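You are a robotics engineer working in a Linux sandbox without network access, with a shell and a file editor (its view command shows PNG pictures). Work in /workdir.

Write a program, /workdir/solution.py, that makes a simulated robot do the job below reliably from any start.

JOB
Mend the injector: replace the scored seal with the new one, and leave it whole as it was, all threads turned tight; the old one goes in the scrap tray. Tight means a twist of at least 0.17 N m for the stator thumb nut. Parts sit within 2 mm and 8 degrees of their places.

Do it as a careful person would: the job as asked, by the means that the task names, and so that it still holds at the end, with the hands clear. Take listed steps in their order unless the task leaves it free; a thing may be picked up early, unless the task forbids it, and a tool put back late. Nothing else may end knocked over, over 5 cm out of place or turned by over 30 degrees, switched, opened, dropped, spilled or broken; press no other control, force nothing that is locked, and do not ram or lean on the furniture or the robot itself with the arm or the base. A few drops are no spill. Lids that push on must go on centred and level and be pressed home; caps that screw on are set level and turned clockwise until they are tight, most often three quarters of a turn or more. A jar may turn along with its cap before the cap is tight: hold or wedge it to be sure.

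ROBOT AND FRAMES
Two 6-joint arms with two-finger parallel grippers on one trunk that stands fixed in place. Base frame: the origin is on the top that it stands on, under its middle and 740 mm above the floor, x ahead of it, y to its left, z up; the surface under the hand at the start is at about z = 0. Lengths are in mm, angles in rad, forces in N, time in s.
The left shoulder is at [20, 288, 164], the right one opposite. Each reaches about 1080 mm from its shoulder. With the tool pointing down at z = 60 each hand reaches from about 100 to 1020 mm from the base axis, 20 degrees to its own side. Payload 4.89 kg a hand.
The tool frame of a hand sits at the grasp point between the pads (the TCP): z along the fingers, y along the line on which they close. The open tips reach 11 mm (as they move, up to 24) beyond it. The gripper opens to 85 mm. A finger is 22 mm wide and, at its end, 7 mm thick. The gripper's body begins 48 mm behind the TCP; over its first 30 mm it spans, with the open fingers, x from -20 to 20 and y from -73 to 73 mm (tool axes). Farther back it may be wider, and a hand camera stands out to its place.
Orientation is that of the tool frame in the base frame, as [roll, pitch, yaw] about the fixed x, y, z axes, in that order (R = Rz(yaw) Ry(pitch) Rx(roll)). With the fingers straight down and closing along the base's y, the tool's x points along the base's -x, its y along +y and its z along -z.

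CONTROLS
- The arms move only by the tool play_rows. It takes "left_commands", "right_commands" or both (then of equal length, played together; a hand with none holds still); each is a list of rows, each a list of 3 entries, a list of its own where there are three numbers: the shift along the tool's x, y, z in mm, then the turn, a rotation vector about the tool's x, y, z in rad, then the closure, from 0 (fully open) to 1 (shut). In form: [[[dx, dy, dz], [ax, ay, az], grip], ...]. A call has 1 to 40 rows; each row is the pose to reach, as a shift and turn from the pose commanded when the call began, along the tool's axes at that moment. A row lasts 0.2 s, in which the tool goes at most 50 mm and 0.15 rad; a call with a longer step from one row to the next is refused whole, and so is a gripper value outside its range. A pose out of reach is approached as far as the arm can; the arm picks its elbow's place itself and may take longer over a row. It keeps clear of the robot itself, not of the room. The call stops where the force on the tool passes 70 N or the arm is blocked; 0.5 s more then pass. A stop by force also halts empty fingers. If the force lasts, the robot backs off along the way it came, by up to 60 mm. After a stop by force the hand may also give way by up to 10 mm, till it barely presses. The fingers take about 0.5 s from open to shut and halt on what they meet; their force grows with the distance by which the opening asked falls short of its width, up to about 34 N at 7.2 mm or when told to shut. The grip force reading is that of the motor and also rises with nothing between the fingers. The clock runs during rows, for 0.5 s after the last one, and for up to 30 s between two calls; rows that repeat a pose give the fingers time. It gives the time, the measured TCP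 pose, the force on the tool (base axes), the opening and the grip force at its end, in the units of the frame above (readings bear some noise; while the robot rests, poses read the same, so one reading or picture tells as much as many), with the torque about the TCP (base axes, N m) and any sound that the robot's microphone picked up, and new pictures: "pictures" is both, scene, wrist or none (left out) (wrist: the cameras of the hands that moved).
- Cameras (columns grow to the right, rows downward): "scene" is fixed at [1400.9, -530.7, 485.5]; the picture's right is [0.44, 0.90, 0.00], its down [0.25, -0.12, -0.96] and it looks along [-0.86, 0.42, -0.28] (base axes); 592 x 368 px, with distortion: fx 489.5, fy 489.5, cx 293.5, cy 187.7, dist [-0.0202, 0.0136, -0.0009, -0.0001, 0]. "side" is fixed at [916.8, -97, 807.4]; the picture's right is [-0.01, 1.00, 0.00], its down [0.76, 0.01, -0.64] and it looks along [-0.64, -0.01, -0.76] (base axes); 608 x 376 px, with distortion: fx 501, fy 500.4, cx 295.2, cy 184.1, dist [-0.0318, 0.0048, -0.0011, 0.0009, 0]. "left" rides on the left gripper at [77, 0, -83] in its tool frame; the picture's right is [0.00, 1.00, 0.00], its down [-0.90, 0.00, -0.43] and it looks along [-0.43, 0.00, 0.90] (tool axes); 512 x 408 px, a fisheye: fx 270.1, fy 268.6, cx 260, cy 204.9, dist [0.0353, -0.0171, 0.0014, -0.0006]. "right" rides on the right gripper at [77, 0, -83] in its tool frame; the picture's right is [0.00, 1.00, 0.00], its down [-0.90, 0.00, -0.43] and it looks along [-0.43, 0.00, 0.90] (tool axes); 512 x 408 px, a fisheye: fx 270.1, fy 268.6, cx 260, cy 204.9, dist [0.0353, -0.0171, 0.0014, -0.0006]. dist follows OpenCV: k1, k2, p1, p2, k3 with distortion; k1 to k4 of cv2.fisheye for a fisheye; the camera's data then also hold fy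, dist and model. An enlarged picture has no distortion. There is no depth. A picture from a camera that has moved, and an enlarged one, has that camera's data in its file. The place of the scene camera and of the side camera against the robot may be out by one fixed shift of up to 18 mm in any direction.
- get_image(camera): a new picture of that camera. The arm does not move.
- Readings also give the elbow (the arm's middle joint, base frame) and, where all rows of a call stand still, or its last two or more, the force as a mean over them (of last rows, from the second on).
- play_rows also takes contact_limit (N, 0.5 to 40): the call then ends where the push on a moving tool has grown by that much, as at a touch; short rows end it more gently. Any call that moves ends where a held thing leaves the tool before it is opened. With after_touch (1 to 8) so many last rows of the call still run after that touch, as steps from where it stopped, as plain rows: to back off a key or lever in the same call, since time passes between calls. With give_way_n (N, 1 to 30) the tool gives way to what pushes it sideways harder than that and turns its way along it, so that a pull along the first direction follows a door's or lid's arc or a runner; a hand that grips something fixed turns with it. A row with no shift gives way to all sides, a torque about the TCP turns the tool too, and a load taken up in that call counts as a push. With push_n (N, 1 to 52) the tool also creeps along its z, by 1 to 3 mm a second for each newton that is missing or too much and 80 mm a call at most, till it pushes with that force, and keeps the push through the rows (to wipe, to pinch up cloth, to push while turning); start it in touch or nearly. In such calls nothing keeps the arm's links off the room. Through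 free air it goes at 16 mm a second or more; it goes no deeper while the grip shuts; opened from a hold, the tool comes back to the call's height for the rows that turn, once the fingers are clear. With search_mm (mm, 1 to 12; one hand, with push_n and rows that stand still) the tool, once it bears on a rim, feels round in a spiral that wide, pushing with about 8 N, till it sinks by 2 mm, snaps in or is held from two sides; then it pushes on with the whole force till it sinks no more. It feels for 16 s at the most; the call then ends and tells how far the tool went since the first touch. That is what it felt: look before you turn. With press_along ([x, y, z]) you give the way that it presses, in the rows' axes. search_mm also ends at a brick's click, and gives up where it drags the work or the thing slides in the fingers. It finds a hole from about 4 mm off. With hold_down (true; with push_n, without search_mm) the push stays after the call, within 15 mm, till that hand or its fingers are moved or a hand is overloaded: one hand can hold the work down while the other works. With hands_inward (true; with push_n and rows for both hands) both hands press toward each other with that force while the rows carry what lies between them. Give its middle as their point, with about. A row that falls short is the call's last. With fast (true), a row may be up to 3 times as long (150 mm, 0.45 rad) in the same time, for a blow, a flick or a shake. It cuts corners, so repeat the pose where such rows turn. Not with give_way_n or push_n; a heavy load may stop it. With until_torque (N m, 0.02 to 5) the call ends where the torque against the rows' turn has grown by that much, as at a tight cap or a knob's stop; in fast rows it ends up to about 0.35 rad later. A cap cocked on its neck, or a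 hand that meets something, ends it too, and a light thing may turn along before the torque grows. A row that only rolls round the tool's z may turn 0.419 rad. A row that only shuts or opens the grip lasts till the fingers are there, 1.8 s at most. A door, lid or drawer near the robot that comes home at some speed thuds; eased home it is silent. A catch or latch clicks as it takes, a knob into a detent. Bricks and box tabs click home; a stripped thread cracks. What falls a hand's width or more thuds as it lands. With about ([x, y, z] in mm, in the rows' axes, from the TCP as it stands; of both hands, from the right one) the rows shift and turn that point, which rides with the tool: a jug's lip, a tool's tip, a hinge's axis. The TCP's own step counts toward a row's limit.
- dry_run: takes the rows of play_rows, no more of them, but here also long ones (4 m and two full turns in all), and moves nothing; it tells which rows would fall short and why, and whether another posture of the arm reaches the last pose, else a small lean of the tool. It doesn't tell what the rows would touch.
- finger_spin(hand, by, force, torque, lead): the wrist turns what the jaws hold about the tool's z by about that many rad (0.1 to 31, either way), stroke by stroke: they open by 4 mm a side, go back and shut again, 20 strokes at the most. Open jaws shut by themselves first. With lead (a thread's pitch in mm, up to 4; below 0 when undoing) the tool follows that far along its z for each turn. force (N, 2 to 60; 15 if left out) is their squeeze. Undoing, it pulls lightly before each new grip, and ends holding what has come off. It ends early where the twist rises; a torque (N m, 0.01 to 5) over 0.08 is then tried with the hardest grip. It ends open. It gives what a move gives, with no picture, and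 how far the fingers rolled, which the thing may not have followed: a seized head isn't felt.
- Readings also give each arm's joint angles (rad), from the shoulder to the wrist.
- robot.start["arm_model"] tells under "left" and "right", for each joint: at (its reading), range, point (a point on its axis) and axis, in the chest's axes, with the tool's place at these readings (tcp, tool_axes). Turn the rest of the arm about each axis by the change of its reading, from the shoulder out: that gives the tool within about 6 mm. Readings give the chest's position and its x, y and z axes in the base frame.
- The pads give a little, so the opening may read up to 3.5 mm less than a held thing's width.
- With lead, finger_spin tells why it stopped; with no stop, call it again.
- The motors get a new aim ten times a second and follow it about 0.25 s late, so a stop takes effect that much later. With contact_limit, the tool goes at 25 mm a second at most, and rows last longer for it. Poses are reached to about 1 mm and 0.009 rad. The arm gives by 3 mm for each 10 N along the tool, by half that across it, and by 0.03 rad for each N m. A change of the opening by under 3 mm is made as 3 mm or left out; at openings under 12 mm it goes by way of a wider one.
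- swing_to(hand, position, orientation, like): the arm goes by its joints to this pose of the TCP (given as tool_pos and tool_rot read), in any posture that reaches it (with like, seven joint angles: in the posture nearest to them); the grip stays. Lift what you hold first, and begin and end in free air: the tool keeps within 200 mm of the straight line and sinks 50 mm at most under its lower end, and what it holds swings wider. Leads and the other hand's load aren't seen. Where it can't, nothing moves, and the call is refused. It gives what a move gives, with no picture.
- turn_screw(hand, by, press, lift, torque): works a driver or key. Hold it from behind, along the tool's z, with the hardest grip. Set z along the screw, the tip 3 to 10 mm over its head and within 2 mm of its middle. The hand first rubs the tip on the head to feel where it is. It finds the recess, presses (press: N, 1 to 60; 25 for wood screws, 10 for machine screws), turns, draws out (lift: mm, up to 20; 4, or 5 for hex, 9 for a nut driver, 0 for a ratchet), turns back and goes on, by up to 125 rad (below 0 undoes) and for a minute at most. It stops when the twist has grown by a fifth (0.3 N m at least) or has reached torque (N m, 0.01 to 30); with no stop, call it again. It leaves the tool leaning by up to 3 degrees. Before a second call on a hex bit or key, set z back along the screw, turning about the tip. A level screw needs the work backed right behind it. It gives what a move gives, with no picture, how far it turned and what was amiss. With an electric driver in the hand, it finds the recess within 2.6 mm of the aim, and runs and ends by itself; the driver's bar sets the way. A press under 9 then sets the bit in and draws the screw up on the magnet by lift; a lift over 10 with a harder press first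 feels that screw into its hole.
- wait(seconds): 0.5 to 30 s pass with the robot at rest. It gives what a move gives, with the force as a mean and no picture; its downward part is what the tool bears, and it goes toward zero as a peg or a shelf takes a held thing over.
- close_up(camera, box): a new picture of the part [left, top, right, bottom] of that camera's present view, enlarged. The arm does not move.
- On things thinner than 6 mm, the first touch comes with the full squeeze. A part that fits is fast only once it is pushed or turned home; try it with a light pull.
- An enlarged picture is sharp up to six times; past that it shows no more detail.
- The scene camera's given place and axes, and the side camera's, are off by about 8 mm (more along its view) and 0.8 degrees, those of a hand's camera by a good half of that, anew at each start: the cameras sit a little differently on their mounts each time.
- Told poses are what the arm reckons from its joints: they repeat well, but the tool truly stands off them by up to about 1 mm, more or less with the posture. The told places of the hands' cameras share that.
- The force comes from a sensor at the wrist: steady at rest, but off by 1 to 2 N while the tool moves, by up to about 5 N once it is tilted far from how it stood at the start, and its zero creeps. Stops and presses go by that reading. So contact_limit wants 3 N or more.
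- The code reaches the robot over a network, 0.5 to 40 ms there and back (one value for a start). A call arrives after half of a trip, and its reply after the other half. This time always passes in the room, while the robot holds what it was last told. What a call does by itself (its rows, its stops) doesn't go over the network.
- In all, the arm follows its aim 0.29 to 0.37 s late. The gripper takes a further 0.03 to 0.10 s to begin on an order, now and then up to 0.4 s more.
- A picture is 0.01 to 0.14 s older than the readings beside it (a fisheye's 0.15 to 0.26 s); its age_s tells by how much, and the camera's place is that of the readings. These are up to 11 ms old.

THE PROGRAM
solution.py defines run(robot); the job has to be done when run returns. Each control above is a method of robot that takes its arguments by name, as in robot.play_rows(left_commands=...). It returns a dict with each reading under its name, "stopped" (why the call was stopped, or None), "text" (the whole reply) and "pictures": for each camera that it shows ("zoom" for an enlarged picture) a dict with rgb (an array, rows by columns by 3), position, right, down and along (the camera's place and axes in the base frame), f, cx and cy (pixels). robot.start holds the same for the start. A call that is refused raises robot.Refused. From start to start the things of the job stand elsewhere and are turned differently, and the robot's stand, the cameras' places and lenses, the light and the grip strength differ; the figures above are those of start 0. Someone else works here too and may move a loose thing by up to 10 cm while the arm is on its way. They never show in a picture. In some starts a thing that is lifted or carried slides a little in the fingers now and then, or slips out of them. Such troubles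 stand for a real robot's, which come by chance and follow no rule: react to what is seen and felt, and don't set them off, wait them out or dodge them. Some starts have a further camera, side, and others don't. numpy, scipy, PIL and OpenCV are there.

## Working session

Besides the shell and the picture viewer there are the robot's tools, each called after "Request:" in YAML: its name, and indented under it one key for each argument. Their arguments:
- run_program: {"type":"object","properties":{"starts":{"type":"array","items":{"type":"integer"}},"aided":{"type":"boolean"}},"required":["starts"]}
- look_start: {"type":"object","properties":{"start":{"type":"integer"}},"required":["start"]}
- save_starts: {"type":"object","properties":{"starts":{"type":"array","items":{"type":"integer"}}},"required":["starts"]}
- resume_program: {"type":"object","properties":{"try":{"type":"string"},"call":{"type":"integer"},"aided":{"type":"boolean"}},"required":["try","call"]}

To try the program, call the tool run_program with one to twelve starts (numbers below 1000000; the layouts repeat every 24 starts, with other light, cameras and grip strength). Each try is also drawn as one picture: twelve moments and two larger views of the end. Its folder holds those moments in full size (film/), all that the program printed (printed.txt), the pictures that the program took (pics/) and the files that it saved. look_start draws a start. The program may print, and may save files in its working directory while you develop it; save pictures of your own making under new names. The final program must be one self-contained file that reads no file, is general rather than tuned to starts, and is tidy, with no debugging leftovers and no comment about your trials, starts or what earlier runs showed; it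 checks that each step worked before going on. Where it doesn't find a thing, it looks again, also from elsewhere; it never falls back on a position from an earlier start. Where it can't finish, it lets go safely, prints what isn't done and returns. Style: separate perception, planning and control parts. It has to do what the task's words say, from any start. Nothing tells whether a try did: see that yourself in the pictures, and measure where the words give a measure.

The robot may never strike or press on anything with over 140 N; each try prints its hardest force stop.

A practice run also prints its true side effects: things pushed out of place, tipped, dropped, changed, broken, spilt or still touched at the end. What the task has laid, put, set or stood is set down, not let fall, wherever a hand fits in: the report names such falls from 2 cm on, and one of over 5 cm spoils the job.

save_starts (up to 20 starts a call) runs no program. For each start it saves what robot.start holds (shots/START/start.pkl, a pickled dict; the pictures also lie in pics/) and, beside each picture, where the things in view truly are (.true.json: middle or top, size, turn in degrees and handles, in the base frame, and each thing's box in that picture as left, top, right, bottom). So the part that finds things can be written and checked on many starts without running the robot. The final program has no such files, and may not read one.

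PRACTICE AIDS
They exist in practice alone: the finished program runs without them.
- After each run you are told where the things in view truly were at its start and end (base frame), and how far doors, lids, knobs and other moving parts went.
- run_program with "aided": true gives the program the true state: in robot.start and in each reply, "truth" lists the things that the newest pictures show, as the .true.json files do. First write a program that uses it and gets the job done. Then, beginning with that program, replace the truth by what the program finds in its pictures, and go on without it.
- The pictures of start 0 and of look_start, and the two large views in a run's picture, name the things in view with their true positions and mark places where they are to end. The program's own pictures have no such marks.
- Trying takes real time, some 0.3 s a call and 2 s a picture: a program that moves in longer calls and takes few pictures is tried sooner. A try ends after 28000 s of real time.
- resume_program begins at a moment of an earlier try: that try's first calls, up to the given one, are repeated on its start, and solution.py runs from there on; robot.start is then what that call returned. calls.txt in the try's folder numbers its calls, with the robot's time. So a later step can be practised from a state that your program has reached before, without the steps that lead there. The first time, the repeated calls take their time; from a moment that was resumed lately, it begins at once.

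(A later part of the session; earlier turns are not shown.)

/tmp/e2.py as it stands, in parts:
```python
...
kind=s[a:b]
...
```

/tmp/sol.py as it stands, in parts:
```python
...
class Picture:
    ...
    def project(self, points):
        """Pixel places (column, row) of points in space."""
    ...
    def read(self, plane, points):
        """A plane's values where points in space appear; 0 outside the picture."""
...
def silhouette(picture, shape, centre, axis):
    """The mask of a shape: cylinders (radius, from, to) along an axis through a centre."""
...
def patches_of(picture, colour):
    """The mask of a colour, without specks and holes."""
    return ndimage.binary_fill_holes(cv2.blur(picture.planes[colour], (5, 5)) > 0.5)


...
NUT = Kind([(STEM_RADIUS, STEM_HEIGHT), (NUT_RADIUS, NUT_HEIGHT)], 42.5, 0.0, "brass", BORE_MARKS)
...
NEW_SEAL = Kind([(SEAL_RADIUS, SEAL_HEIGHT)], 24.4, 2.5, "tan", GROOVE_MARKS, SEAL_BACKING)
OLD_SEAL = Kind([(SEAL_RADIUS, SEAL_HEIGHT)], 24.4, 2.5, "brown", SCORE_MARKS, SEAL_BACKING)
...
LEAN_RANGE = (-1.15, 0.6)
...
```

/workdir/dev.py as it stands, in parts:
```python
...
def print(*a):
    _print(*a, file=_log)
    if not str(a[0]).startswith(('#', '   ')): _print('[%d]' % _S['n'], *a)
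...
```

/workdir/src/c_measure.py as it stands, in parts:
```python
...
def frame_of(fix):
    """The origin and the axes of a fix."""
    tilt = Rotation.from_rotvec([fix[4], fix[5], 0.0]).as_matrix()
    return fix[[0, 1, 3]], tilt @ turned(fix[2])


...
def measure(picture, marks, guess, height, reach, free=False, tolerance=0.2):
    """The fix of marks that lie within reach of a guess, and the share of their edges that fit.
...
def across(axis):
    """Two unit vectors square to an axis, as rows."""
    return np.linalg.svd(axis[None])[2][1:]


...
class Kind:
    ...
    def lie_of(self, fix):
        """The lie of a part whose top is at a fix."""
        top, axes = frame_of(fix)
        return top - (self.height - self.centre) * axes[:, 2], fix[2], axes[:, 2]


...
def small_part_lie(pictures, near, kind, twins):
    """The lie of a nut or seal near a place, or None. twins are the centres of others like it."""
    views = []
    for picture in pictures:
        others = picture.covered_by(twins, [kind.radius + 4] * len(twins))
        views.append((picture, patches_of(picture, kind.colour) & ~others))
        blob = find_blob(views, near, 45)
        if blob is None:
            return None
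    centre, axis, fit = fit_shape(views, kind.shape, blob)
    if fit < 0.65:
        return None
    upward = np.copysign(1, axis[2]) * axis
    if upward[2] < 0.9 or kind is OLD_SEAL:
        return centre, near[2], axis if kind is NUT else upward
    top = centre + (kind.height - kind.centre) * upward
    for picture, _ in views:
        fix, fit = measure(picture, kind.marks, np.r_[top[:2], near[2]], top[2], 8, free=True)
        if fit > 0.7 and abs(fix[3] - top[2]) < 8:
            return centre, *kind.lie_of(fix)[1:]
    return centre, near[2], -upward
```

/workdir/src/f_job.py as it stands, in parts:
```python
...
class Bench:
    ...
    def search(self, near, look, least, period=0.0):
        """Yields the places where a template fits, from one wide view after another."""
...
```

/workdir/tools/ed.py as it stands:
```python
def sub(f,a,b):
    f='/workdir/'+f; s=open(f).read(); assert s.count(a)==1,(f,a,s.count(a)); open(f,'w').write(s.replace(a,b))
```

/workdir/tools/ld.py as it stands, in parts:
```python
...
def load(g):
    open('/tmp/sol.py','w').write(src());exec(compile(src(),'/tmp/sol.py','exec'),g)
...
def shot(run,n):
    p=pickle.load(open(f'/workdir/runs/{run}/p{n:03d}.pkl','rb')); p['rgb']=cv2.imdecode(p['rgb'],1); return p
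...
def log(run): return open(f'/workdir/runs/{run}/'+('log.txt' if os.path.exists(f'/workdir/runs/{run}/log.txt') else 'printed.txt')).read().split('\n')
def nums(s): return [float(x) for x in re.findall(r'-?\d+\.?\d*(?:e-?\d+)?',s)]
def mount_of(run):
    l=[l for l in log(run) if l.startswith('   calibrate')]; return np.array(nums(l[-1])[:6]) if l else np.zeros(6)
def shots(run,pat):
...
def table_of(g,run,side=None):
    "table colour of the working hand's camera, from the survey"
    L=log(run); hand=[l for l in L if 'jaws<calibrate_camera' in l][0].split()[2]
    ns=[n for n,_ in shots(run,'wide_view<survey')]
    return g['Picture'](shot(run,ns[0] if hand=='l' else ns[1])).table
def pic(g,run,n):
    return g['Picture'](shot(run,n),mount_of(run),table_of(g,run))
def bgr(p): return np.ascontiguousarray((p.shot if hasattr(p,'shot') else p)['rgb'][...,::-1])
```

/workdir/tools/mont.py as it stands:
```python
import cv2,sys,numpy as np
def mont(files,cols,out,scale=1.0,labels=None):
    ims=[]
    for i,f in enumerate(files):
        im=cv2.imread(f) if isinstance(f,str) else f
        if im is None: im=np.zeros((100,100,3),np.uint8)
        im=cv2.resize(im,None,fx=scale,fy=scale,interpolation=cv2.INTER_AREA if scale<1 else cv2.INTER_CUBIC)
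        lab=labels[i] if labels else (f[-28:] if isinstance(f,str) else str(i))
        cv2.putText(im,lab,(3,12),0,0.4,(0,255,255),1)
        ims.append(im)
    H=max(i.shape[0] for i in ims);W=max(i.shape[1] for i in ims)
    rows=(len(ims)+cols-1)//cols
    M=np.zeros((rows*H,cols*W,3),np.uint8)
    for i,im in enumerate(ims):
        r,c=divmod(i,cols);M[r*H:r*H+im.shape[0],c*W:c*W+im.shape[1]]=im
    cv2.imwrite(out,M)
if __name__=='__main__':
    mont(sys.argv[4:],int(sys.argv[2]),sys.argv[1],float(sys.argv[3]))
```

```bash
cd /workdir && tools/lg 020_start43 98 104 170; echo; tools/lg 020_start43 337 341 170; echo; tools/lg 020_start43 828 838 190; echo; tools/lg 020_start45 106 117 200; echo; tools/lg 020_start39 596 672 150 | grep -v "travel\|measure\|close_up\|remove_nut" | cut -c1-140
```

```text
#98 280 r wind<remove_nut [137.3, 170.4, 132.6] 55 F [-0.1, 0.2, 0.2] Tz 0.0 w 23.3 17.4
#99 281 r jaws<remove_nut [137.3, 170.4, 132.7] 55 F [0.3, 0.1, 0.2] Tz 0.01 w 23.3 43.0
#100 283 r feel<remove_nut [137.6, 170.8, 145.0] 55 F [0.0, -0.4, -0.7] Tz -0.01 w 23.3 43.4
#101 284 r move<withdraw<remove_nut [137.4, 170.3, 180.1] 55 F [0.2, -0.4, -0.9] Tz -0.01 w 23.3 43.6
#103 287 r move<travel<lower<set_aside<remove_nut [80.1, 100.0, 180.6] 58 F [0.3, 0.0, 0.2] Tz -0.01 w 12.7 0.0 heard: thud | stopped in row 5 (right hand): the held thin
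Trying again: the right hand didn't get there: stopped in row 5 (right hand): the held thing left the tool; the commanded pose is now the measured one.
#104 288 r strain<let_go<recover [80.1, 100.0, 180.7] 58 F [0.3, -0.1, 0.3] Tz -0.02 w 12.7 0.1

#337 746 r feel<lift<pull_off<remove_stator [165.3, 182.6, 151.9] -33 F [0.9, -0.3, -4.9] Tz -0.01 w 34.1 44.7
FAULT ['pull_off<remove_stator', 0, 156, 4] move<withdraw<lift<pull_off<remove_stator
#338 749 r move<withdraw<lift<pull_off<remove_stator [165.4, 182.5, 156.4] -33 F [0.7, -0.4, 2.3] Tz 0.02 w 33.6 43.3
Trying again: the right hand didn't get there: injected: the held thing left the tool.
#339 750 r strain<let_go<recover [165.5, 182.5, 160.1] -33 F [0.5, -0.4, 0.7] Tz 0.01 w 23.3 0.2 stopped in row 2 (right hand): the held thing left the tool; the commande
Trying again: stopped in row 2 (right hand): the held thing left the tool; the commanded pose is now the measured one.
#340 751 r strain<let_go<recover [165.5, 182.5, 160.1] -33 F [0.7, -0.2, 0.9] Tz 0.0 w 23.3 0.0
#341 752 r jaws<release<let_go<recover [165.5, 182.5, 160.1] -33 F [0.5, -0.4, 0.6] Tz 0.01 w 43.2 0.2

#828 close_up close_view<look_at<views_around<small_part_lie<examine<locate<retrieve<recover
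   fit_shape blob [305.9  236.78  16.  ] -> [301.7  238.73  10.32] [-0.92  0.38 -0.03] 0.8294653065460674
#830 1530 r move<travel<close_on<seize<retrieve<recover [299.2, 240.0, 188.8] -115 F [1.4, 0.0, 0.7] Tz 0.07 w 34.1 0.1
#831 1534 r move<travel<close_on<seize<retrieve<recover [298.3, 239.9, 180.2] 157 F [1.7, -0.1, 0.0] Tz -0.07 w 34.1 0.1
#832 1535 r move<settle<close_on<seize<retrieve<recover [298.5, 239.9, 66.1] 158 F [1.8, -0.1, 0.5] Tz -0.07 w 34.1 0.0
#833 1538 r feel<close_on<seize<retrieve<recover [299.0, 239.3, 26.3] 158 F [1.3, 0.7, 0.1] Tz -0.09 w 34.1 0.0
#834 1540 r jaws<close_on<seize<retrieve<recover [298.8, 239.4, 26.6] 158 F [2.1, 0.2, 0.7] Tz -0.09 w 23.3 43.8
#835 1544 r feel<lift<seize<retrieve<recover [298.4, 240.0, 66.6] 158 F [1.9, 0.3, -1.2] Tz -0.11 w 23.3 44.4
#836 1546 r move<withdraw<lift<seize<retrieve<recover [298.4, 239.5, 180.5] 158 F [1.6, 0.4, -1.1] Tz -0.1 w 23.3 44.4
Trying again: there is no free way for the hand.
#837 1548 r strain<let_go<recover [298.4, 239.6, 180.3] 158 F [1.5, 0.3, -1.0] Tz -0.09 w 23.3 44.3
#838 1549 r feel<let_go<recover [298.4, 239.6, 180.3] 158 F [1.5, 0.3, -0.9] Tz -0.1 w 23.3 44.3
Trying again: there is no free way for the hand.

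#106 290 l feel<let_go<recover [254.1, -155.9, 179.7] -74 F [0.1, 0.0, -0.3] Tz 0.01 w 34.4 0.1
#108 292 l move<travel<look_at<sight_injector<retrieve<recover [254.5, -85.2, 180.3] -74 F [0.7, -0.3, -0.6] Tz 0.02 w 34.4 0.0
#109 close_up close_view<look_at<sight_injector<retrieve<recover
   measure PORT_MARKS guess [ 266.49 -128.72    4.8 ] 100.0 -> [ 266.69 -128.84    4.8   100.  ] [0. 0.] fit 1.00
#111 294 l move<travel<look_at<views_around<small_part_lie<examine<locate<retrieve<recover [254.6, -156.3, 199.8] -118 F [0.4, 0.9, -0.3] Tz 0.01 w 34.4 0.0
#112 close_up close_view<look_at<views_around<small_part_lie<examine<locate<retrieve<recover
#114 298 l move<travel<search<locate<retrieve<recover [254.2, -156.1, 332.3] 128 F [0.4, 0.3, -0.5] Tz 0.01 w 34.4 0.0
#115 300 l move<travel<search<locate<retrieve<recover [254.2, -156.2, 339.9] 121 F [0.5, 0.5, -0.1] Tz 0.0 w 34.4 0.0
#116 get_image wide_view<search<locate<retrieve<recover
Trying again: there is no free way for the hand.
#117 301 l strain<let_go<recover [254.2, -156.2, 339.8] 121 F [0.2, 0.3, -0.4] Tz 0.0 w 34.4 0.0

#596 1090 r feel<mate<fit_nut [108.5, 67.1, 139.6] 116 F [1.0, -1.2, 0.1] Tz 0.01 w 24.0 38.5 stopped in row 13 (right hand): the force on t
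#597 1092 r feel<mate<fit_nut [108.8, 66.7, 146.4] 116 F [1.6, -0.5, -0.2] Tz -0.01 w 24.0 39.3
#599 1093 r move<settle<mate<fit_nut [110.8, 66.9, 145.9] 116 F [0.5, -0.5, -0.6] Tz -0.01 w 24.0 38.6
#600 1094 r move<settle<mate<fit_nut [109.3, 67.1, 145.9] 116 F [1.4, -0.4, -0.5] Tz -0.01 w 24.0 39.6
#601 1095 r move<settle<mate<fit_nut [110.1, 66.2, 146.3] 116 F [1.5, -0.2, -1.0] Tz -0.01 w 24.0 38.3
#602 1097 r feel<mate<fit_nut [110.6, 66.9, 140.4] 116 F [1.1, -1.1, 0.5] Tz 0.0 w 24.0 39.0 stopped in row 6 (right hand): the force on the
#603 1098 r feel<mate<fit_nut [110.4, 66.7, 145.9] 116 F [1.5, -1.5, -0.4] Tz 0.0 w 24.0 38.8
#605 1100 r move<settle<mate<fit_nut [108.3, 67.9, 145.2] 116 F [1.3, -1.3, -0.8] Tz 0.01 w 24.0 38.7
#606 1101 r feel<mate<fit_nut [108.6, 67.8, 139.6] 116 F [0.7, -0.6, -1.1] Tz -0.01 w 24.0 38.5 stopped in row 6 (right hand): the force on 
#607 1103 r feel<mate<fit_nut [108.4, 67.7, 145.9] 116 F [1.4, -1.6, -0.4] Tz -0.01 w 24.0 38.6
#609 1104 r move<settle<mate<fit_nut [108.6, 65.0, 146.5] 116 F [0.7, -0.8, -0.5] Tz -0.01 w 24.0 38.7
#610 1106 r feel<mate<fit_nut [108.1, 65.4, 132.4] 116 F [0.4, -0.7, 0.1] Tz 0.03 w 23.6 38.1 stopped in row 9 (right hand): the force on th
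#611 1107 r jaws<release<fit_nut [108.1, 65.4, 132.4] 116 F [0.2, -0.9, 0.1] Tz 0.01 w 33.6 0.1
#612 1112 r wind<fit_nut [107.9, 65.5, 132.2] 53 F [-1.0, 2.5, 0.0] Tz 0.0 w 24.0 21.3
#613 1116 r wind<fit_nut [108.0, 65.3, 131.4] 83 F [0.8, -0.8, 0.7] Tz 0.01 w 24.0 21.5
#614 1121 r wind<fit_nut [108.0, 65.3, 131.5] 53 F [-1.0, 2.4, 0.2] Tz -0.01 w 24.0 21.5
#615 1126 r wind<fit_nut [108.1, 65.2, 130.6] 83 F [-1.2, 2.9, 0.6] Tz 0.02 w 24.0 21.3
#616 1131 r wind<fit_nut [108.1, 65.2, 130.8] 54 F [-1.4, 1.1, 2.3] Tz -0.02 w 24.0 21.4
#617 1136 r wind<fit_nut [108.1, 65.5, 129.7] 83 F [1.1, -0.3, 0.1] Tz -0.03 w 24.0 21.2
#618 1142 r wind<fit_nut [108.1, 65.5, 129.5] 53 F [-1.2, 2.9, 0.0] Tz -0.02 w 24.0 21.2
#619 1146 r wind<fit_nut [107.9, 65.3, 128.7] 83 F [-0.3, 2.0, -0.2] Tz 0.03 w 24.0 21.0
#620 1151 r wind<fit_nut [107.8, 65.3, 129.2] 54 F [-1.3, 2.2, 1.9] Tz -0.01 w 24.0 21.1
#621 1155 r wind<fit_nut [108.0, 65.2, 128.0] 83 F [0.0, 3.1, -0.1] Tz 0.03 w 24.0 20.9
#622 1161 r wind<fit_nut [107.9, 65.1, 127.7] 53 F [-0.5, 2.4, 0.1] Tz 0.0 w 24.0 21.6
#623 1165 r wind<fit_nut [107.8, 65.2, 127.0] 83 F [0.8, -1.0, 0.0] Tz 0.02 w 24.0 20.9
#624 1170 r wind<fit_nut [108.2, 65.5, 127.6] 54 F [-1.1, 2.2, 2.5] Tz -0.01 w 24.0 21.9
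#625 1176 r wind<fit_nut [107.6, 65.2, 126.9] -129 F [0.7, -0.7, 1.0] Tz -0.07 w 23.6 21.8 stopped in row 23 (right hand): the torque grew b
#626 1177 r jaws<tighten<fit_nut [107.6, 65.2, 126.9] -128 F [1.1, -1.1, 0.9] Tz 0.01 w 23.6 42.7
#627 1180 r wind<tighten<fit_nut [107.5, 65.3, 126.8] -140 F [1.1, 0.2, -0.2] Tz -0.06 w 23.6 43.1 stopped in row 8 (right hand): the torque
#628 1181 r wind<tighten<fit_nut [107.5, 65.3, 126.8] -140 F [1.4, -0.1, 0.2] Tz -0.13 w 23.6 43.3 stopped in row 3 (right hand): the torque
#629 1182 r jaws<fit_nut [107.5, 65.3, 126.8] -140 F [1.3, -0.6, 0.4] Tz 0.02 w 33.6 0.0
#630 1184 r move<withdraw<fit_nut [107.5, 65.1, 180.3] -140 F [1.3, -0.4, -0.9] Tz -0.01 w 33.6 0.0
#633 1186 r move<look_at<is_home<fit_nut [108.6, 66.4, 155.1] -140 F [1.1, -1.1, 0.4] Tz 0.01 w 33.6 0.1
#635 1188 r strain<let_go<fit_nut [108.6, 66.3, 155.1] -140 F [1.2, -1.4, 0.3] Tz 0.01 w 33.6 0.0
#636 1189 r feel<let_go<fit_nut [108.7, 66.4, 179.3] -140 F [1.4, -0.3, 0.3] Tz -0.02 w 33.6 0.0
Trying again: the first nut doesn't go down tight.
#671 1285 r strain<let_go<recover [280.5, 80.6, 180.0] 37 F [0.9, -0.6, -1.2] Tz 0.0 w 34.4 0.0
#672 1286 r feel<let_go<recover [280.5, 80.6, 180.1] 37 F [0.7, -0.8, -0.9] Tz 0.0 w 34.4 0.0
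```

```bash
cd /workdir && tools/lg 020_start39 583 595 170 | grep -v travel;  grep -h -A1 "close_view<look_at<is_home" runs/020_start*/log.txt | grep measure | python3 -c "
import sys,re,numpy as np
for l in sys.stdin:
    n=[float(x) for x in re.findall(r'-?\d+\.?\d*',l)]; print(l.split()[1][:4],np.round([n[4]-n[0],n[5]-n[1],n[7]-n[3]],1),n[-1],end=' | ')
"; tools/lg 020_start39 634 634 200; cat > /tmp/v.py <<'EOF'
import sys;sys.path.insert(0,'tools')
from ld import *;load(globals())
ims=[]
for r,k in [('020_start37',0),('020_start37',2),('020_start41',0),('020_start41',4),('020_start40',11)]:
    S=shots(r,'small_part_lie'); idx=[i for i,(n,m) in enumerate(S) if m and 'fit_shape' in m[0]]
    i=idx[k]; v=nums(S[i][1][0]); kind=NUT if v[-1]<0.9 else (OLD_SEAL if k<10 else NEW_SEAL)
    for n,_ in S[i-2:i+1]:
        p=pic(globals(),r,n); im=bgr(p).copy()
        for m,c in ((patches_of(p,kind.colour),(0,255,0)),(silhouette(p,kind.shape,np.array(v[3:6]),np.array(v[6:9])),(255,0,255))):
            cv2.drawContours(im,cv2.findContours(m.astype(np.uint8),1,1)[0],-1,c,1)
        c=p.project(v[3:6]); ims.append(cv2.getRectSubPix(im,(150,150),(float(c[0]),float(c[1]))))
mont(ims,6,'/tmp/m.png',1.5)
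EOF
python3 /tmp/v.py
```

```text
#584 1076 r move<settle<close_on<pick<fit_nut [282.3, 81.2, 65.8] 116 F [0.6, -0.7, 0.3] Tz 0.02 w 34.0 0.0
#585 1078 r feel<close_on<pick<fit_nut [282.5, 81.2, 42.7] 116 F [1.4, -1.5, 0.7] Tz 0.01 w 34.0 0.0
#586 1079 r jaws<close_on<pick<fit_nut [282.5, 81.2, 42.8] 116 F [1.1, -1.1, 1.0] Tz 0.01 w 24.0 39.4
#587 1081 r move<withdraw<pick<fit_nut [282.1, 80.8, 180.6] 116 F [1.9, -0.6, -1.0] Tz 0.0 w 24.0 38.8
#590 close_up close_view<look_at<sight_injector<fit_nut
   measure PORT_MARKS guess [138.87  63.97   1.49] 100.0 -> [138.61  64.18   1.48 100.  ] [0. 0.] fit 1.00
#593 1086 r move<mate<fit_nut [109.2, 67.0, 160.7] 116 F [1.6, -0.3, -0.2] Tz 0.02 w 24.0 38.8
#594 close_up close_view<check_grip<mate<fit_nut
   measure BORE_MARKS guess [109.2   67.     1.21] 147.9 -> [109.18  66.95   1.21 147.84] [22.  8.] fit 1.00
   measure BORE_MARKS guess [109.2   67.     1.21] 147.9 -> [109.17  66.96   1.21 147.9 ] [0. 0.] fit 0.98
#595 1087 r move<settle<mate<fit_nut [109.2, 67.0, 160.8] 116 F [1.6, -0.4, -0.1] Tz 0.02 w 24.0 38.6
GROO [-0.4 -0.2  0. ] 0.93 | PORT [-0.7 -0.4  0.5] 1.0 | BORE [0.1 0.7 0. ] 1.0 | BORE [0.3 0.6 0. ] 1.0 | BORE [0.3 0.6 0. ] 1.0 | GROO [-0.4  0.3 -0.9] 1.0 | PORT [-0.4  0.1 -0.1] 1.0 | BORE [-0.4 -0.7  0. ] 1.0 | BORE [ 0.1 -0.5  0. ] 1.0 | BORE [ 0.4 -0.4  0. ] 1.0 | GROO [-0.3 -0.1 -0.5] 1.0 | PORT [-0.3 -0.1  0. ] 1.0 | BORE [-1.5 -1.8  0. ] 1.0 | BORE [-1.1 -1.2  0. ] 1.0 | BORE [-0.5 -0.8  0. ] 1.0 | BORE [-0.5 -0.6  0. ] 1.0 | GROO [0.3 0.8 0. ] 1.0 | PORT [0.5 0.1 0.1] 1.0 | BORE [-0.2  0.4  0. ] 1.0 | BORE [-0.1 -0.8  0. ] 1.0 | BORE [ 0.1 -0.4  0. ] 1.0 | GROO [0.2 0.  0.2] 0.96 | PORT [0.  0.3 0.4] 1.0 | BORE [ 0.1 -0.6  0. ] 1.0 | BORE [-0.2 -0.8  0. ] 1.0 | BORE [-0.1 -0.5  0. ] 1.0 | GROO [-0.3  0.5 -0.1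] 1.0 | PORT [0.3 0.3 0.3] 1.0 | #634 close_up close_view<look_at<is_home<fit_nut
   measure BORE_MARKS guess [108.73  66.8    1.48] 114.0 -> [107.28  65.04   1.48 114.  ] [0. 0.] fit 1.00
```

View /tmp/m.png

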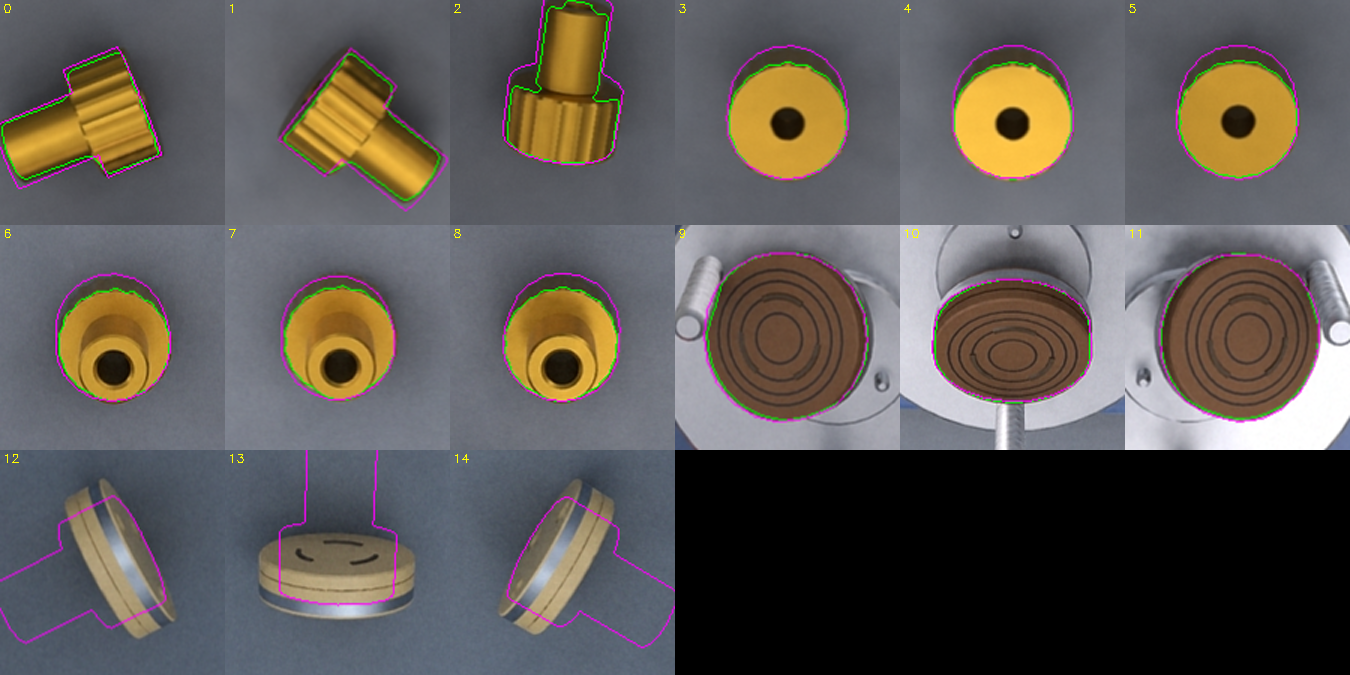

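```bash
cd /workdir && cat > /tmp/e6.py <<'EOF'
import sys,re; sys.path.insert(0,'tools')
from ed import sub
s=open('src/c_measure.py').read()
a=s.index('    upward = np.copysign(1, axis[2]) * axis\n')
s=s[:a]+'''    upward = np.copysign(1, axis[2]) * axis
    if upward[2] < 0.8:
        return centre, near[2], axis if kind is NUT else face_of(views, centre, axis)
    top, fixes, planes, gaps = centre + (kind.height - kind.centre) * upward, [], [], []
    for picture, _ in views:
        fix, fit = measure(picture, kind.marks, np.r_[top[:2], near[2]], top[2], 8, free=True)
        if fit > 0.7:
            origin, _ = frame_of(fix)
            fixes.append(fix)
            planes.append(across(origin - picture.position))
            gaps.append(planes[-1] @ (origin - top))
    if fixes:
        shift = np.linalg.lstsq(np.vstack(planes), np.concatenate(gaps), rcond=0.05)[0]
        if abs(shift[2]) < 8:
            x, y, z = top + shift
            return kind.lie_of(np.r_[x, y, fixes[0][2], z, np.mean(fixes, axis=0)[4:]])
    return centre, near[2], -upward


'''
open('src/c_measure.py','w').write(s)
EOF
python3 /tmp/e6.py
cat > tools/cases.py <<'EOF'
"collects three-view cases of lost parts from runs into data/cases.pkl"
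import sys;sys.path.insert(0,'/workdir/tools')
from ld import *;load(globals())
f='/workdir/data/cases.pkl';C=pickle.load(open(f,'rb')) if os.path.exists(f) else {}
for d in sorted(glob.glob('/workdir/runs/%s_start*'%sys.argv[1])):
    r=os.path.basename(d);S=shots(r,'small_part_lie');L=log(r)
    for i,(n,m) in enumerate(S):
        if m and 'fit_shape' in m[0]:
            at=[j for j,l in enumerate(L) if l.startswith('#%d '%n)][0]
            step=[re.search('(_nut|scrap_old|fit_new)',l) for l in L[:at] if l.startswith('#')];step=[s.group(1) for s in step if s][-1]
            C[r,n]=dict(kind={'_nut':'NUT','scrap_old':'OLD_SEAL','fit_new':'NEW_SEAL'}[step],blob=np.array(nums(m[0])[:3]),mount=mount_of(r),table=table_of(globals(),r),
               shots=[pickle.load(open(f'{d}/p{k:03d}.pkl','rb')) for k,_ in S[i-2:i+1]])
pickle.dump(C,open(f,'wb'));print(len(C))
EOF
python3 tools/cases.py 019; python3 tools/cases.py 020; ls -la data/cases.pkl
cat >> tools/ld.py <<'EOF'
def cases(): return pickle.load(open('/workdir/data/cases.pkl','rb'))
def case_pics(g,c): return [g['Picture'](dict(s,rgb=cv2.imdecode(s['rgb'],1)),c['mount'],c['table']) for s in c['shots']]
EOF
cat > /tmp/v.py <<'EOF'
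import sys;sys.path.insert(0,'tools')
from ld import *;load(globals())
ims=[];lab=[]
for k,c in cases().items():
    p=case_pics(globals(),c)[1]; q=p.project(c['blob']); ims.append(cv2.getRectSubPix(bgr(p),(160,160),(float(q[0]),float(q[1])))); lab.append('%s %d'%(k[0][-2:],k[1]))
mont(ims,14,'/tmp/m.png',0.62,lab)
EOF
python3 /tmp/v.py
```

```text
0
100
-rw-r--r-- 1 agent agent 94022355 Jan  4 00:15 data/cases.pkl
```

View /tmp/m.png

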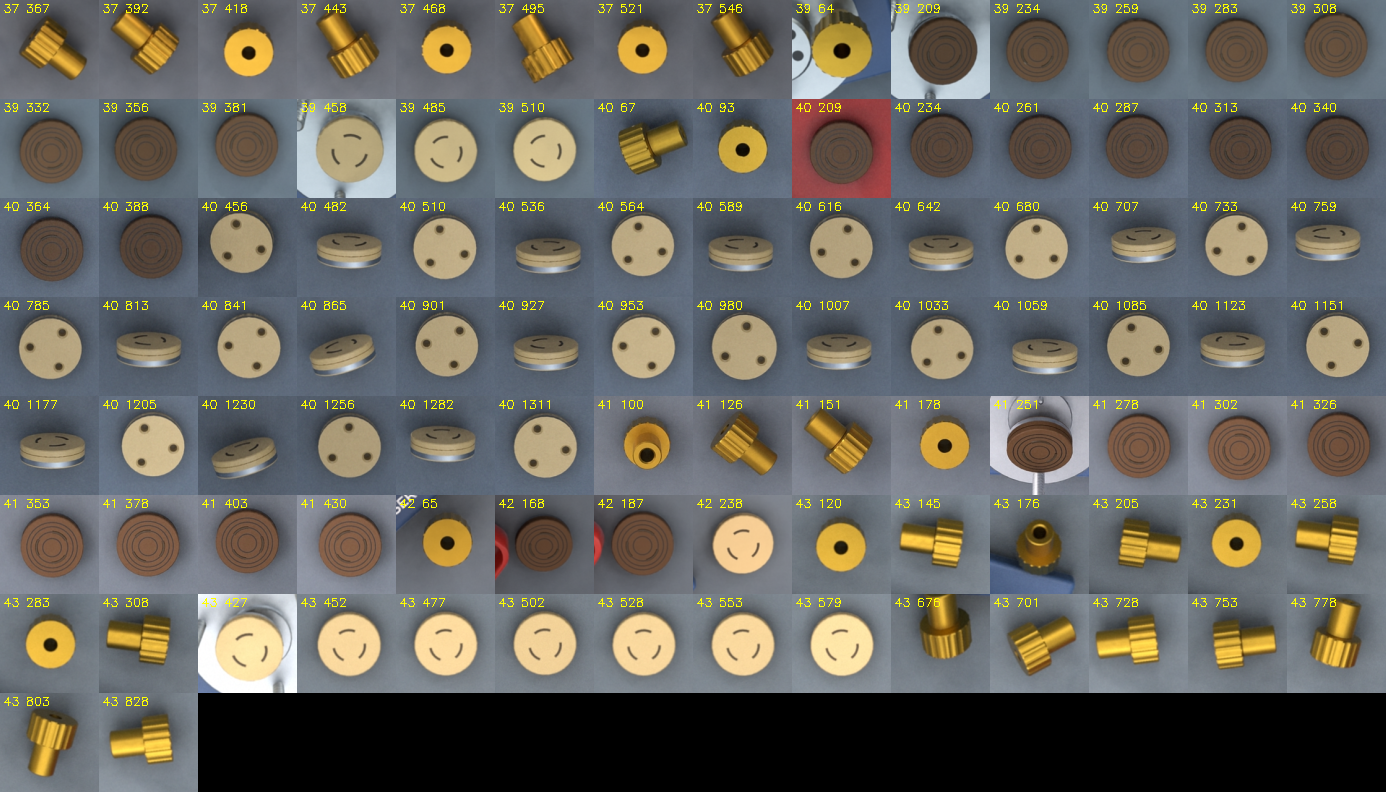

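```bash
cd /workdir && tools/lg 020_start43 676 828 175 | grep "fit_shape\|lower\|jaws<close_on" | grep -v "withdraw" | sed 's/<retrieve<recover//; s/<set_aside//; s/blob \[[^]]*\]//' | cut -c1-120 | head -60; tools/lg 020_start37 367 418 175 | grep "fit_shape\|feel<lower\|release\|jaws<close_on" | sed 's/<retrieve<recover//; s/<set_aside//; s/blob \[[^]]*\]//' | cut -c1-120
```

```text
   fit_shape  -> [249.72 236.29  12.25] [ 0.3  0.9 -0.3] 0.8626374628936627
#682 1263 r jaws<close_on<seize [252.6, 244.8, 26.3] -109 F [0.6, -0.5, 0.3] Tz -0.04 w 23.3 37.1
#686 1273 r move<travel<lower [303.6, 239.7, 180.8] 173 F [0.5, -0.4, 0.0] Tz 0.0 w 23.3 37.6
#687 1275 r move<lower [304.1, 239.5, 58.4] 173 F [1.2, -0.5, 0.0] Tz 0.0 w 23.3 37.4
#688 1279 r feel<lower [304.1, 239.7, 28.0] 173 F [0.8, -0.7, 1.5] Tz 0.01 w 23.3 36.9 stopped in row 18 (right hand): t
#689 1280 r jaws<release<lower [304.1, 239.7, 27.9] 173 F [1.2, -0.4, 1.0] Tz 0.01 w 34.1 0.1
   fit_shape  -> [294.12 239.71   9.69] [ 0.98 -0.12  0.13] 0.7951731683336143
#708 1307 r jaws<close_on<seize [294.3, 239.6, 25.4] -7 F [0.7, -0.7, 0.6] Tz 0.01 w 22.8 44.5
#712 1318 r move<travel<lower [296.0, 240.5, 179.4] -116 F [0.9, -0.5, 0.0] Tz 0.01 w 22.8 43.9
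#713 1322 r move<travel<lower [297.7, 240.6, 180.2] 157 F [0.9, -0.5, -0.5] Tz -0.01 w 22.8 44.3
#714 1324 r move<lower [298.0, 240.9, 57.2] 157 F [1.0, -0.2, 0.0] Tz 0.0 w 22.8 44.4
#715 1328 r feel<lower [298.6, 240.9, 25.4] 157 F [0.9, -0.4, 0.8] Tz 0.0 w 22.8 44.1 stopped in row 18 (right hand): th
#716 1329 r jaws<release<lower [298.6, 240.9, 25.3] 157 F [1.2, -0.1, 0.4] Tz 0.0 w 34.1 0.0
   fit_shape  -> [298.43 240.12  10.7 ] [-0.91  0.4  -0.11] 0.8229663232554084
#733 1352 r jaws<close_on<seize [298.8, 240.1, 26.7] -24 F [0.6, -0.4, 1.4] Tz 0.01 w 23.3 36.4
#737 1364 r move<travel<lower [297.2, 240.5, 179.9] -137 F [0.6, -0.1, -0.5] Tz 0.01 w 23.3 36.8
#738 1367 r move<travel<lower [297.2, 241.0, 180.3] 156 F [0.6, -0.3, -0.5] Tz 0.0 w 23.3 36.8
#739 1369 r move<lower [297.7, 240.3, 57.9] 156 F [0.9, -0.2, 0.0] Tz 0.01 w 23.3 36.0
#740 1373 r feel<lower [297.7, 240.2, 27.0] 156 F [1.2, -0.1, 1.3] Tz 0.0 w 23.3 36.5 stopped in row 18 (right hand): th
#741 1374 r jaws<release<lower [297.7, 240.2, 26.9] 156 F [1.1, -0.3, 0.8] Tz 0.01 w 34.1 0.0
   fit_shape  -> [302.41 238.21  11.43] [ 0.91 -0.41  0.07] 0.820845736011739
#759 1399 r jaws<close_on<seize [302.1, 238.5, 27.8] -24 F [0.8, -0.1, 2.0] Tz 0.0 w 23.3 36.9
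#763 1409 r move<travel<lower [299.0, 241.4, 179.8] 44 F [1.0, -0.4, -0.3] Tz -0.02 w 23.3 36.1
#764 1411 r move<lower [300.0, 241.2, 58.6] 44 F [0.0, -0.5, -0.2] Tz 0.0 w 23.3 36.0
#765 1415 r feel<lower [300.2, 240.7, 28.3] 44 F [0.3, -0.4, 1.1] Tz 0.0 w 23.3 36.5 stopped in row 18 (right hand): the
#766 1416 r jaws<release<lower [300.2, 240.7, 28.2] 44 F [0.2, -0.2, 0.9] Tz 0.0 w 34.1 0.1
   fit_shape  -> [298.95 238.28  10.8 ] [ 0.72  0.69 -0.09] 0.8268783024274392
#783 1443 r jaws<close_on<seize [298.8, 238.6, 26.1] -137 F [1.0, -0.5, 1.3] Tz 0.0 w 23.3 44.7
#787 1455 r move<travel<lower [299.1, 240.0, 179.7] -23 F [0.5, -0.3, 0.0] Tz 0.0 w 23.3 43.9
#788 1458 r move<travel<lower [300.1, 241.0, 180.0] 44 F [0.1, -0.6, -0.7] Tz -0.02 w 23.3 43.7
#789 1460 r move<lower [300.6, 240.6, 57.2] 44 F [0.3, 0.0, 0.2] Tz 0.01 w 23.3 44.2
#790 1464 r feel<lower [301.0, 240.5, 26.7] 44 F [0.3, -0.1, 0.7] Tz -0.01 w 23.3 44.4 stopped in row 18 (right hand): t
#791 1465 r jaws<release<lower [301.0, 240.6, 26.7] 44 F [0.4, 0.0, 0.3] Tz 0.0 w 34.1 0.1
   fit_shape  -> [298.72 237.23  12.2 ] [-0.72 -0.68  0.1 ] 0.8182400500307074
#809 1492 r jaws<close_on<seize [298.9, 237.1, 27.7] -137 F [1.0, -0.3, 0.9] Tz 0.0 w 23.3 36.9
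#813 1503 r move<travel<lower [297.4, 240.5, 180.1] 156 F [1.3, -0.1, -0.4] Tz -0.01 w 23.3 36.9
#814 1504 r move<lower [298.4, 240.2, 57.6] 156 F [0.9, 0.4, 0.1] Tz -0.01 w 23.3 36.9
#815 1508 r feel<lower [298.4, 240.2, 27.8] 156 F [1.2, 0.1, 0.9] Tz 0.0 w 23.3 36.8 stopped in row 18 (right hand): the
#816 1510 r jaws<release<lower [298.4, 240.2, 27.7] 156 F [1.0, 0.1, 0.3] Tz 0.01 w 34.1 0.1
   fit_shape  -> [301.7  238.73  10.32] [-0.92  0.38 -0.03] 0.8294653065460674
   fit_shape  -> [279.3   71.51  11.57] [ 0.24 -0.96 -0.13] 0.8483879961372285
#372 757 r jaws<close_on<seize [279.7, 71.8, 27.8] 104 F [0.6, -1.1, -0.5] Tz 0.0 w 23.1 35.2
#379 778 r feel<lower [281.0, -2.2, 28.1] -84 F [0.7, -0.5, -0.2] Tz 0.02 w 23.1 35.1 stopped in row 18 (right hand): th
#380 779 r jaws<release<lower [281.0, -2.2, 28.0] -84 F [0.7, -0.7, -0.3] Tz 0.02 w 34.0 0.0
   fit_shape  -> [279.98   4.05  12.56] [-0.11  0.99  0.07] 0.8483120072843943
#398 806 r jaws<close_on<seize [279.4, 11.4, 26.2] 97 F [0.7, -1.2, 0.1] Tz -0.02 w 23.1 29.8
#405 826 r feel<lower [282.6, 12.8, 33.5] -101 F [1.2, -0.9, 0.8] Tz -0.15 w 23.1 30.1 stopped in row 18 (right hand): t
#406 827 r jaws<release<lower [282.6, 12.8, 33.5] -101 F [1.1, -0.8, 0.0] Tz -0.15 w 34.4 0.0
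   fit_shape  -> [280.62   0.92  23.19] [-0.01  0.    1.  ] 0.8354008960657665
```

```bash
cd /workdir
cat > /tmp/v.py <<'EOF'
import sys;sys.path.insert(0,'tools')
from ld import *;load(globals())
C=cases();ims=[]
for k in [('020_start37',367),('020_start37',418),('020_start41',100),('020_start39',64),('020_start43',176),('020_start40',67),('020_start42',65)]:
    c=C[k];p=case_pics(globals(),c)[2];q=p.project(c['blob'])
    log=np.log(cv2.GaussianBlur(p.shot['rgb'].astype(np.float32),(0,0),.8)+6)
    col=np.dstack([log[...,0]-log[...,2],log[...,0]-log[...,1],log.mean(2)])-p.table;warm,red,light=np.moveaxis(col,-1,0)
    if k[1] in(418,100):
        x,y=q.astype(int);print(col[y-52:y-30:2,x].T)
    m=(warm>np.clip(0.8+0.9*light,0.25,0.8))&(red/np.maximum(warm,.1)<0.36)
    m2=(warm>np.clip(0.8+0.9*light,0.25,0.8))&(warm-2*red>0.06)
    for im in (bgr(p),np.dstack([m,m,p.planes['brass']>0]).astype(np.uint8)*255,np.dstack([m2,m2,p.planes['brass']>0]).astype(np.uint8)*255): ims.append(cv2.getRectSubPix(im,(200,200),(float(q[0]),float(q[1]))))
mont(ims[0::3]+ims[1::3]+ims[2::3],7,'/tmp/m.png',0.9)
EOF
python3 /tmp/v.py
```

```text
[[ 0.28  0.45  0.5   0.51  0.57  0.97  1.3   1.32  1.41  1.42  1.42]
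 [ 0.1   0.16  0.17  0.17  0.18  0.26  0.3   0.3   0.32  0.31  0.31]
 [-0.3  -0.34 -0.36 -0.36 -0.37 -0.33  0.05  0.35  0.32  0.31  0.31]]
[[ 0.04  0.14  0.36  0.43  0.46  0.71  1.18  1.37  1.56  1.57  1.59]
 [ 0.01  0.06  0.13  0.15  0.15  0.2   0.28  0.34  0.37  0.37  0.39]
 [-0.51 -0.61 -0.81 -0.82 -0.81 -0.79 -0.52 -0.29 -0.35 -0.39 -0.45]]
```

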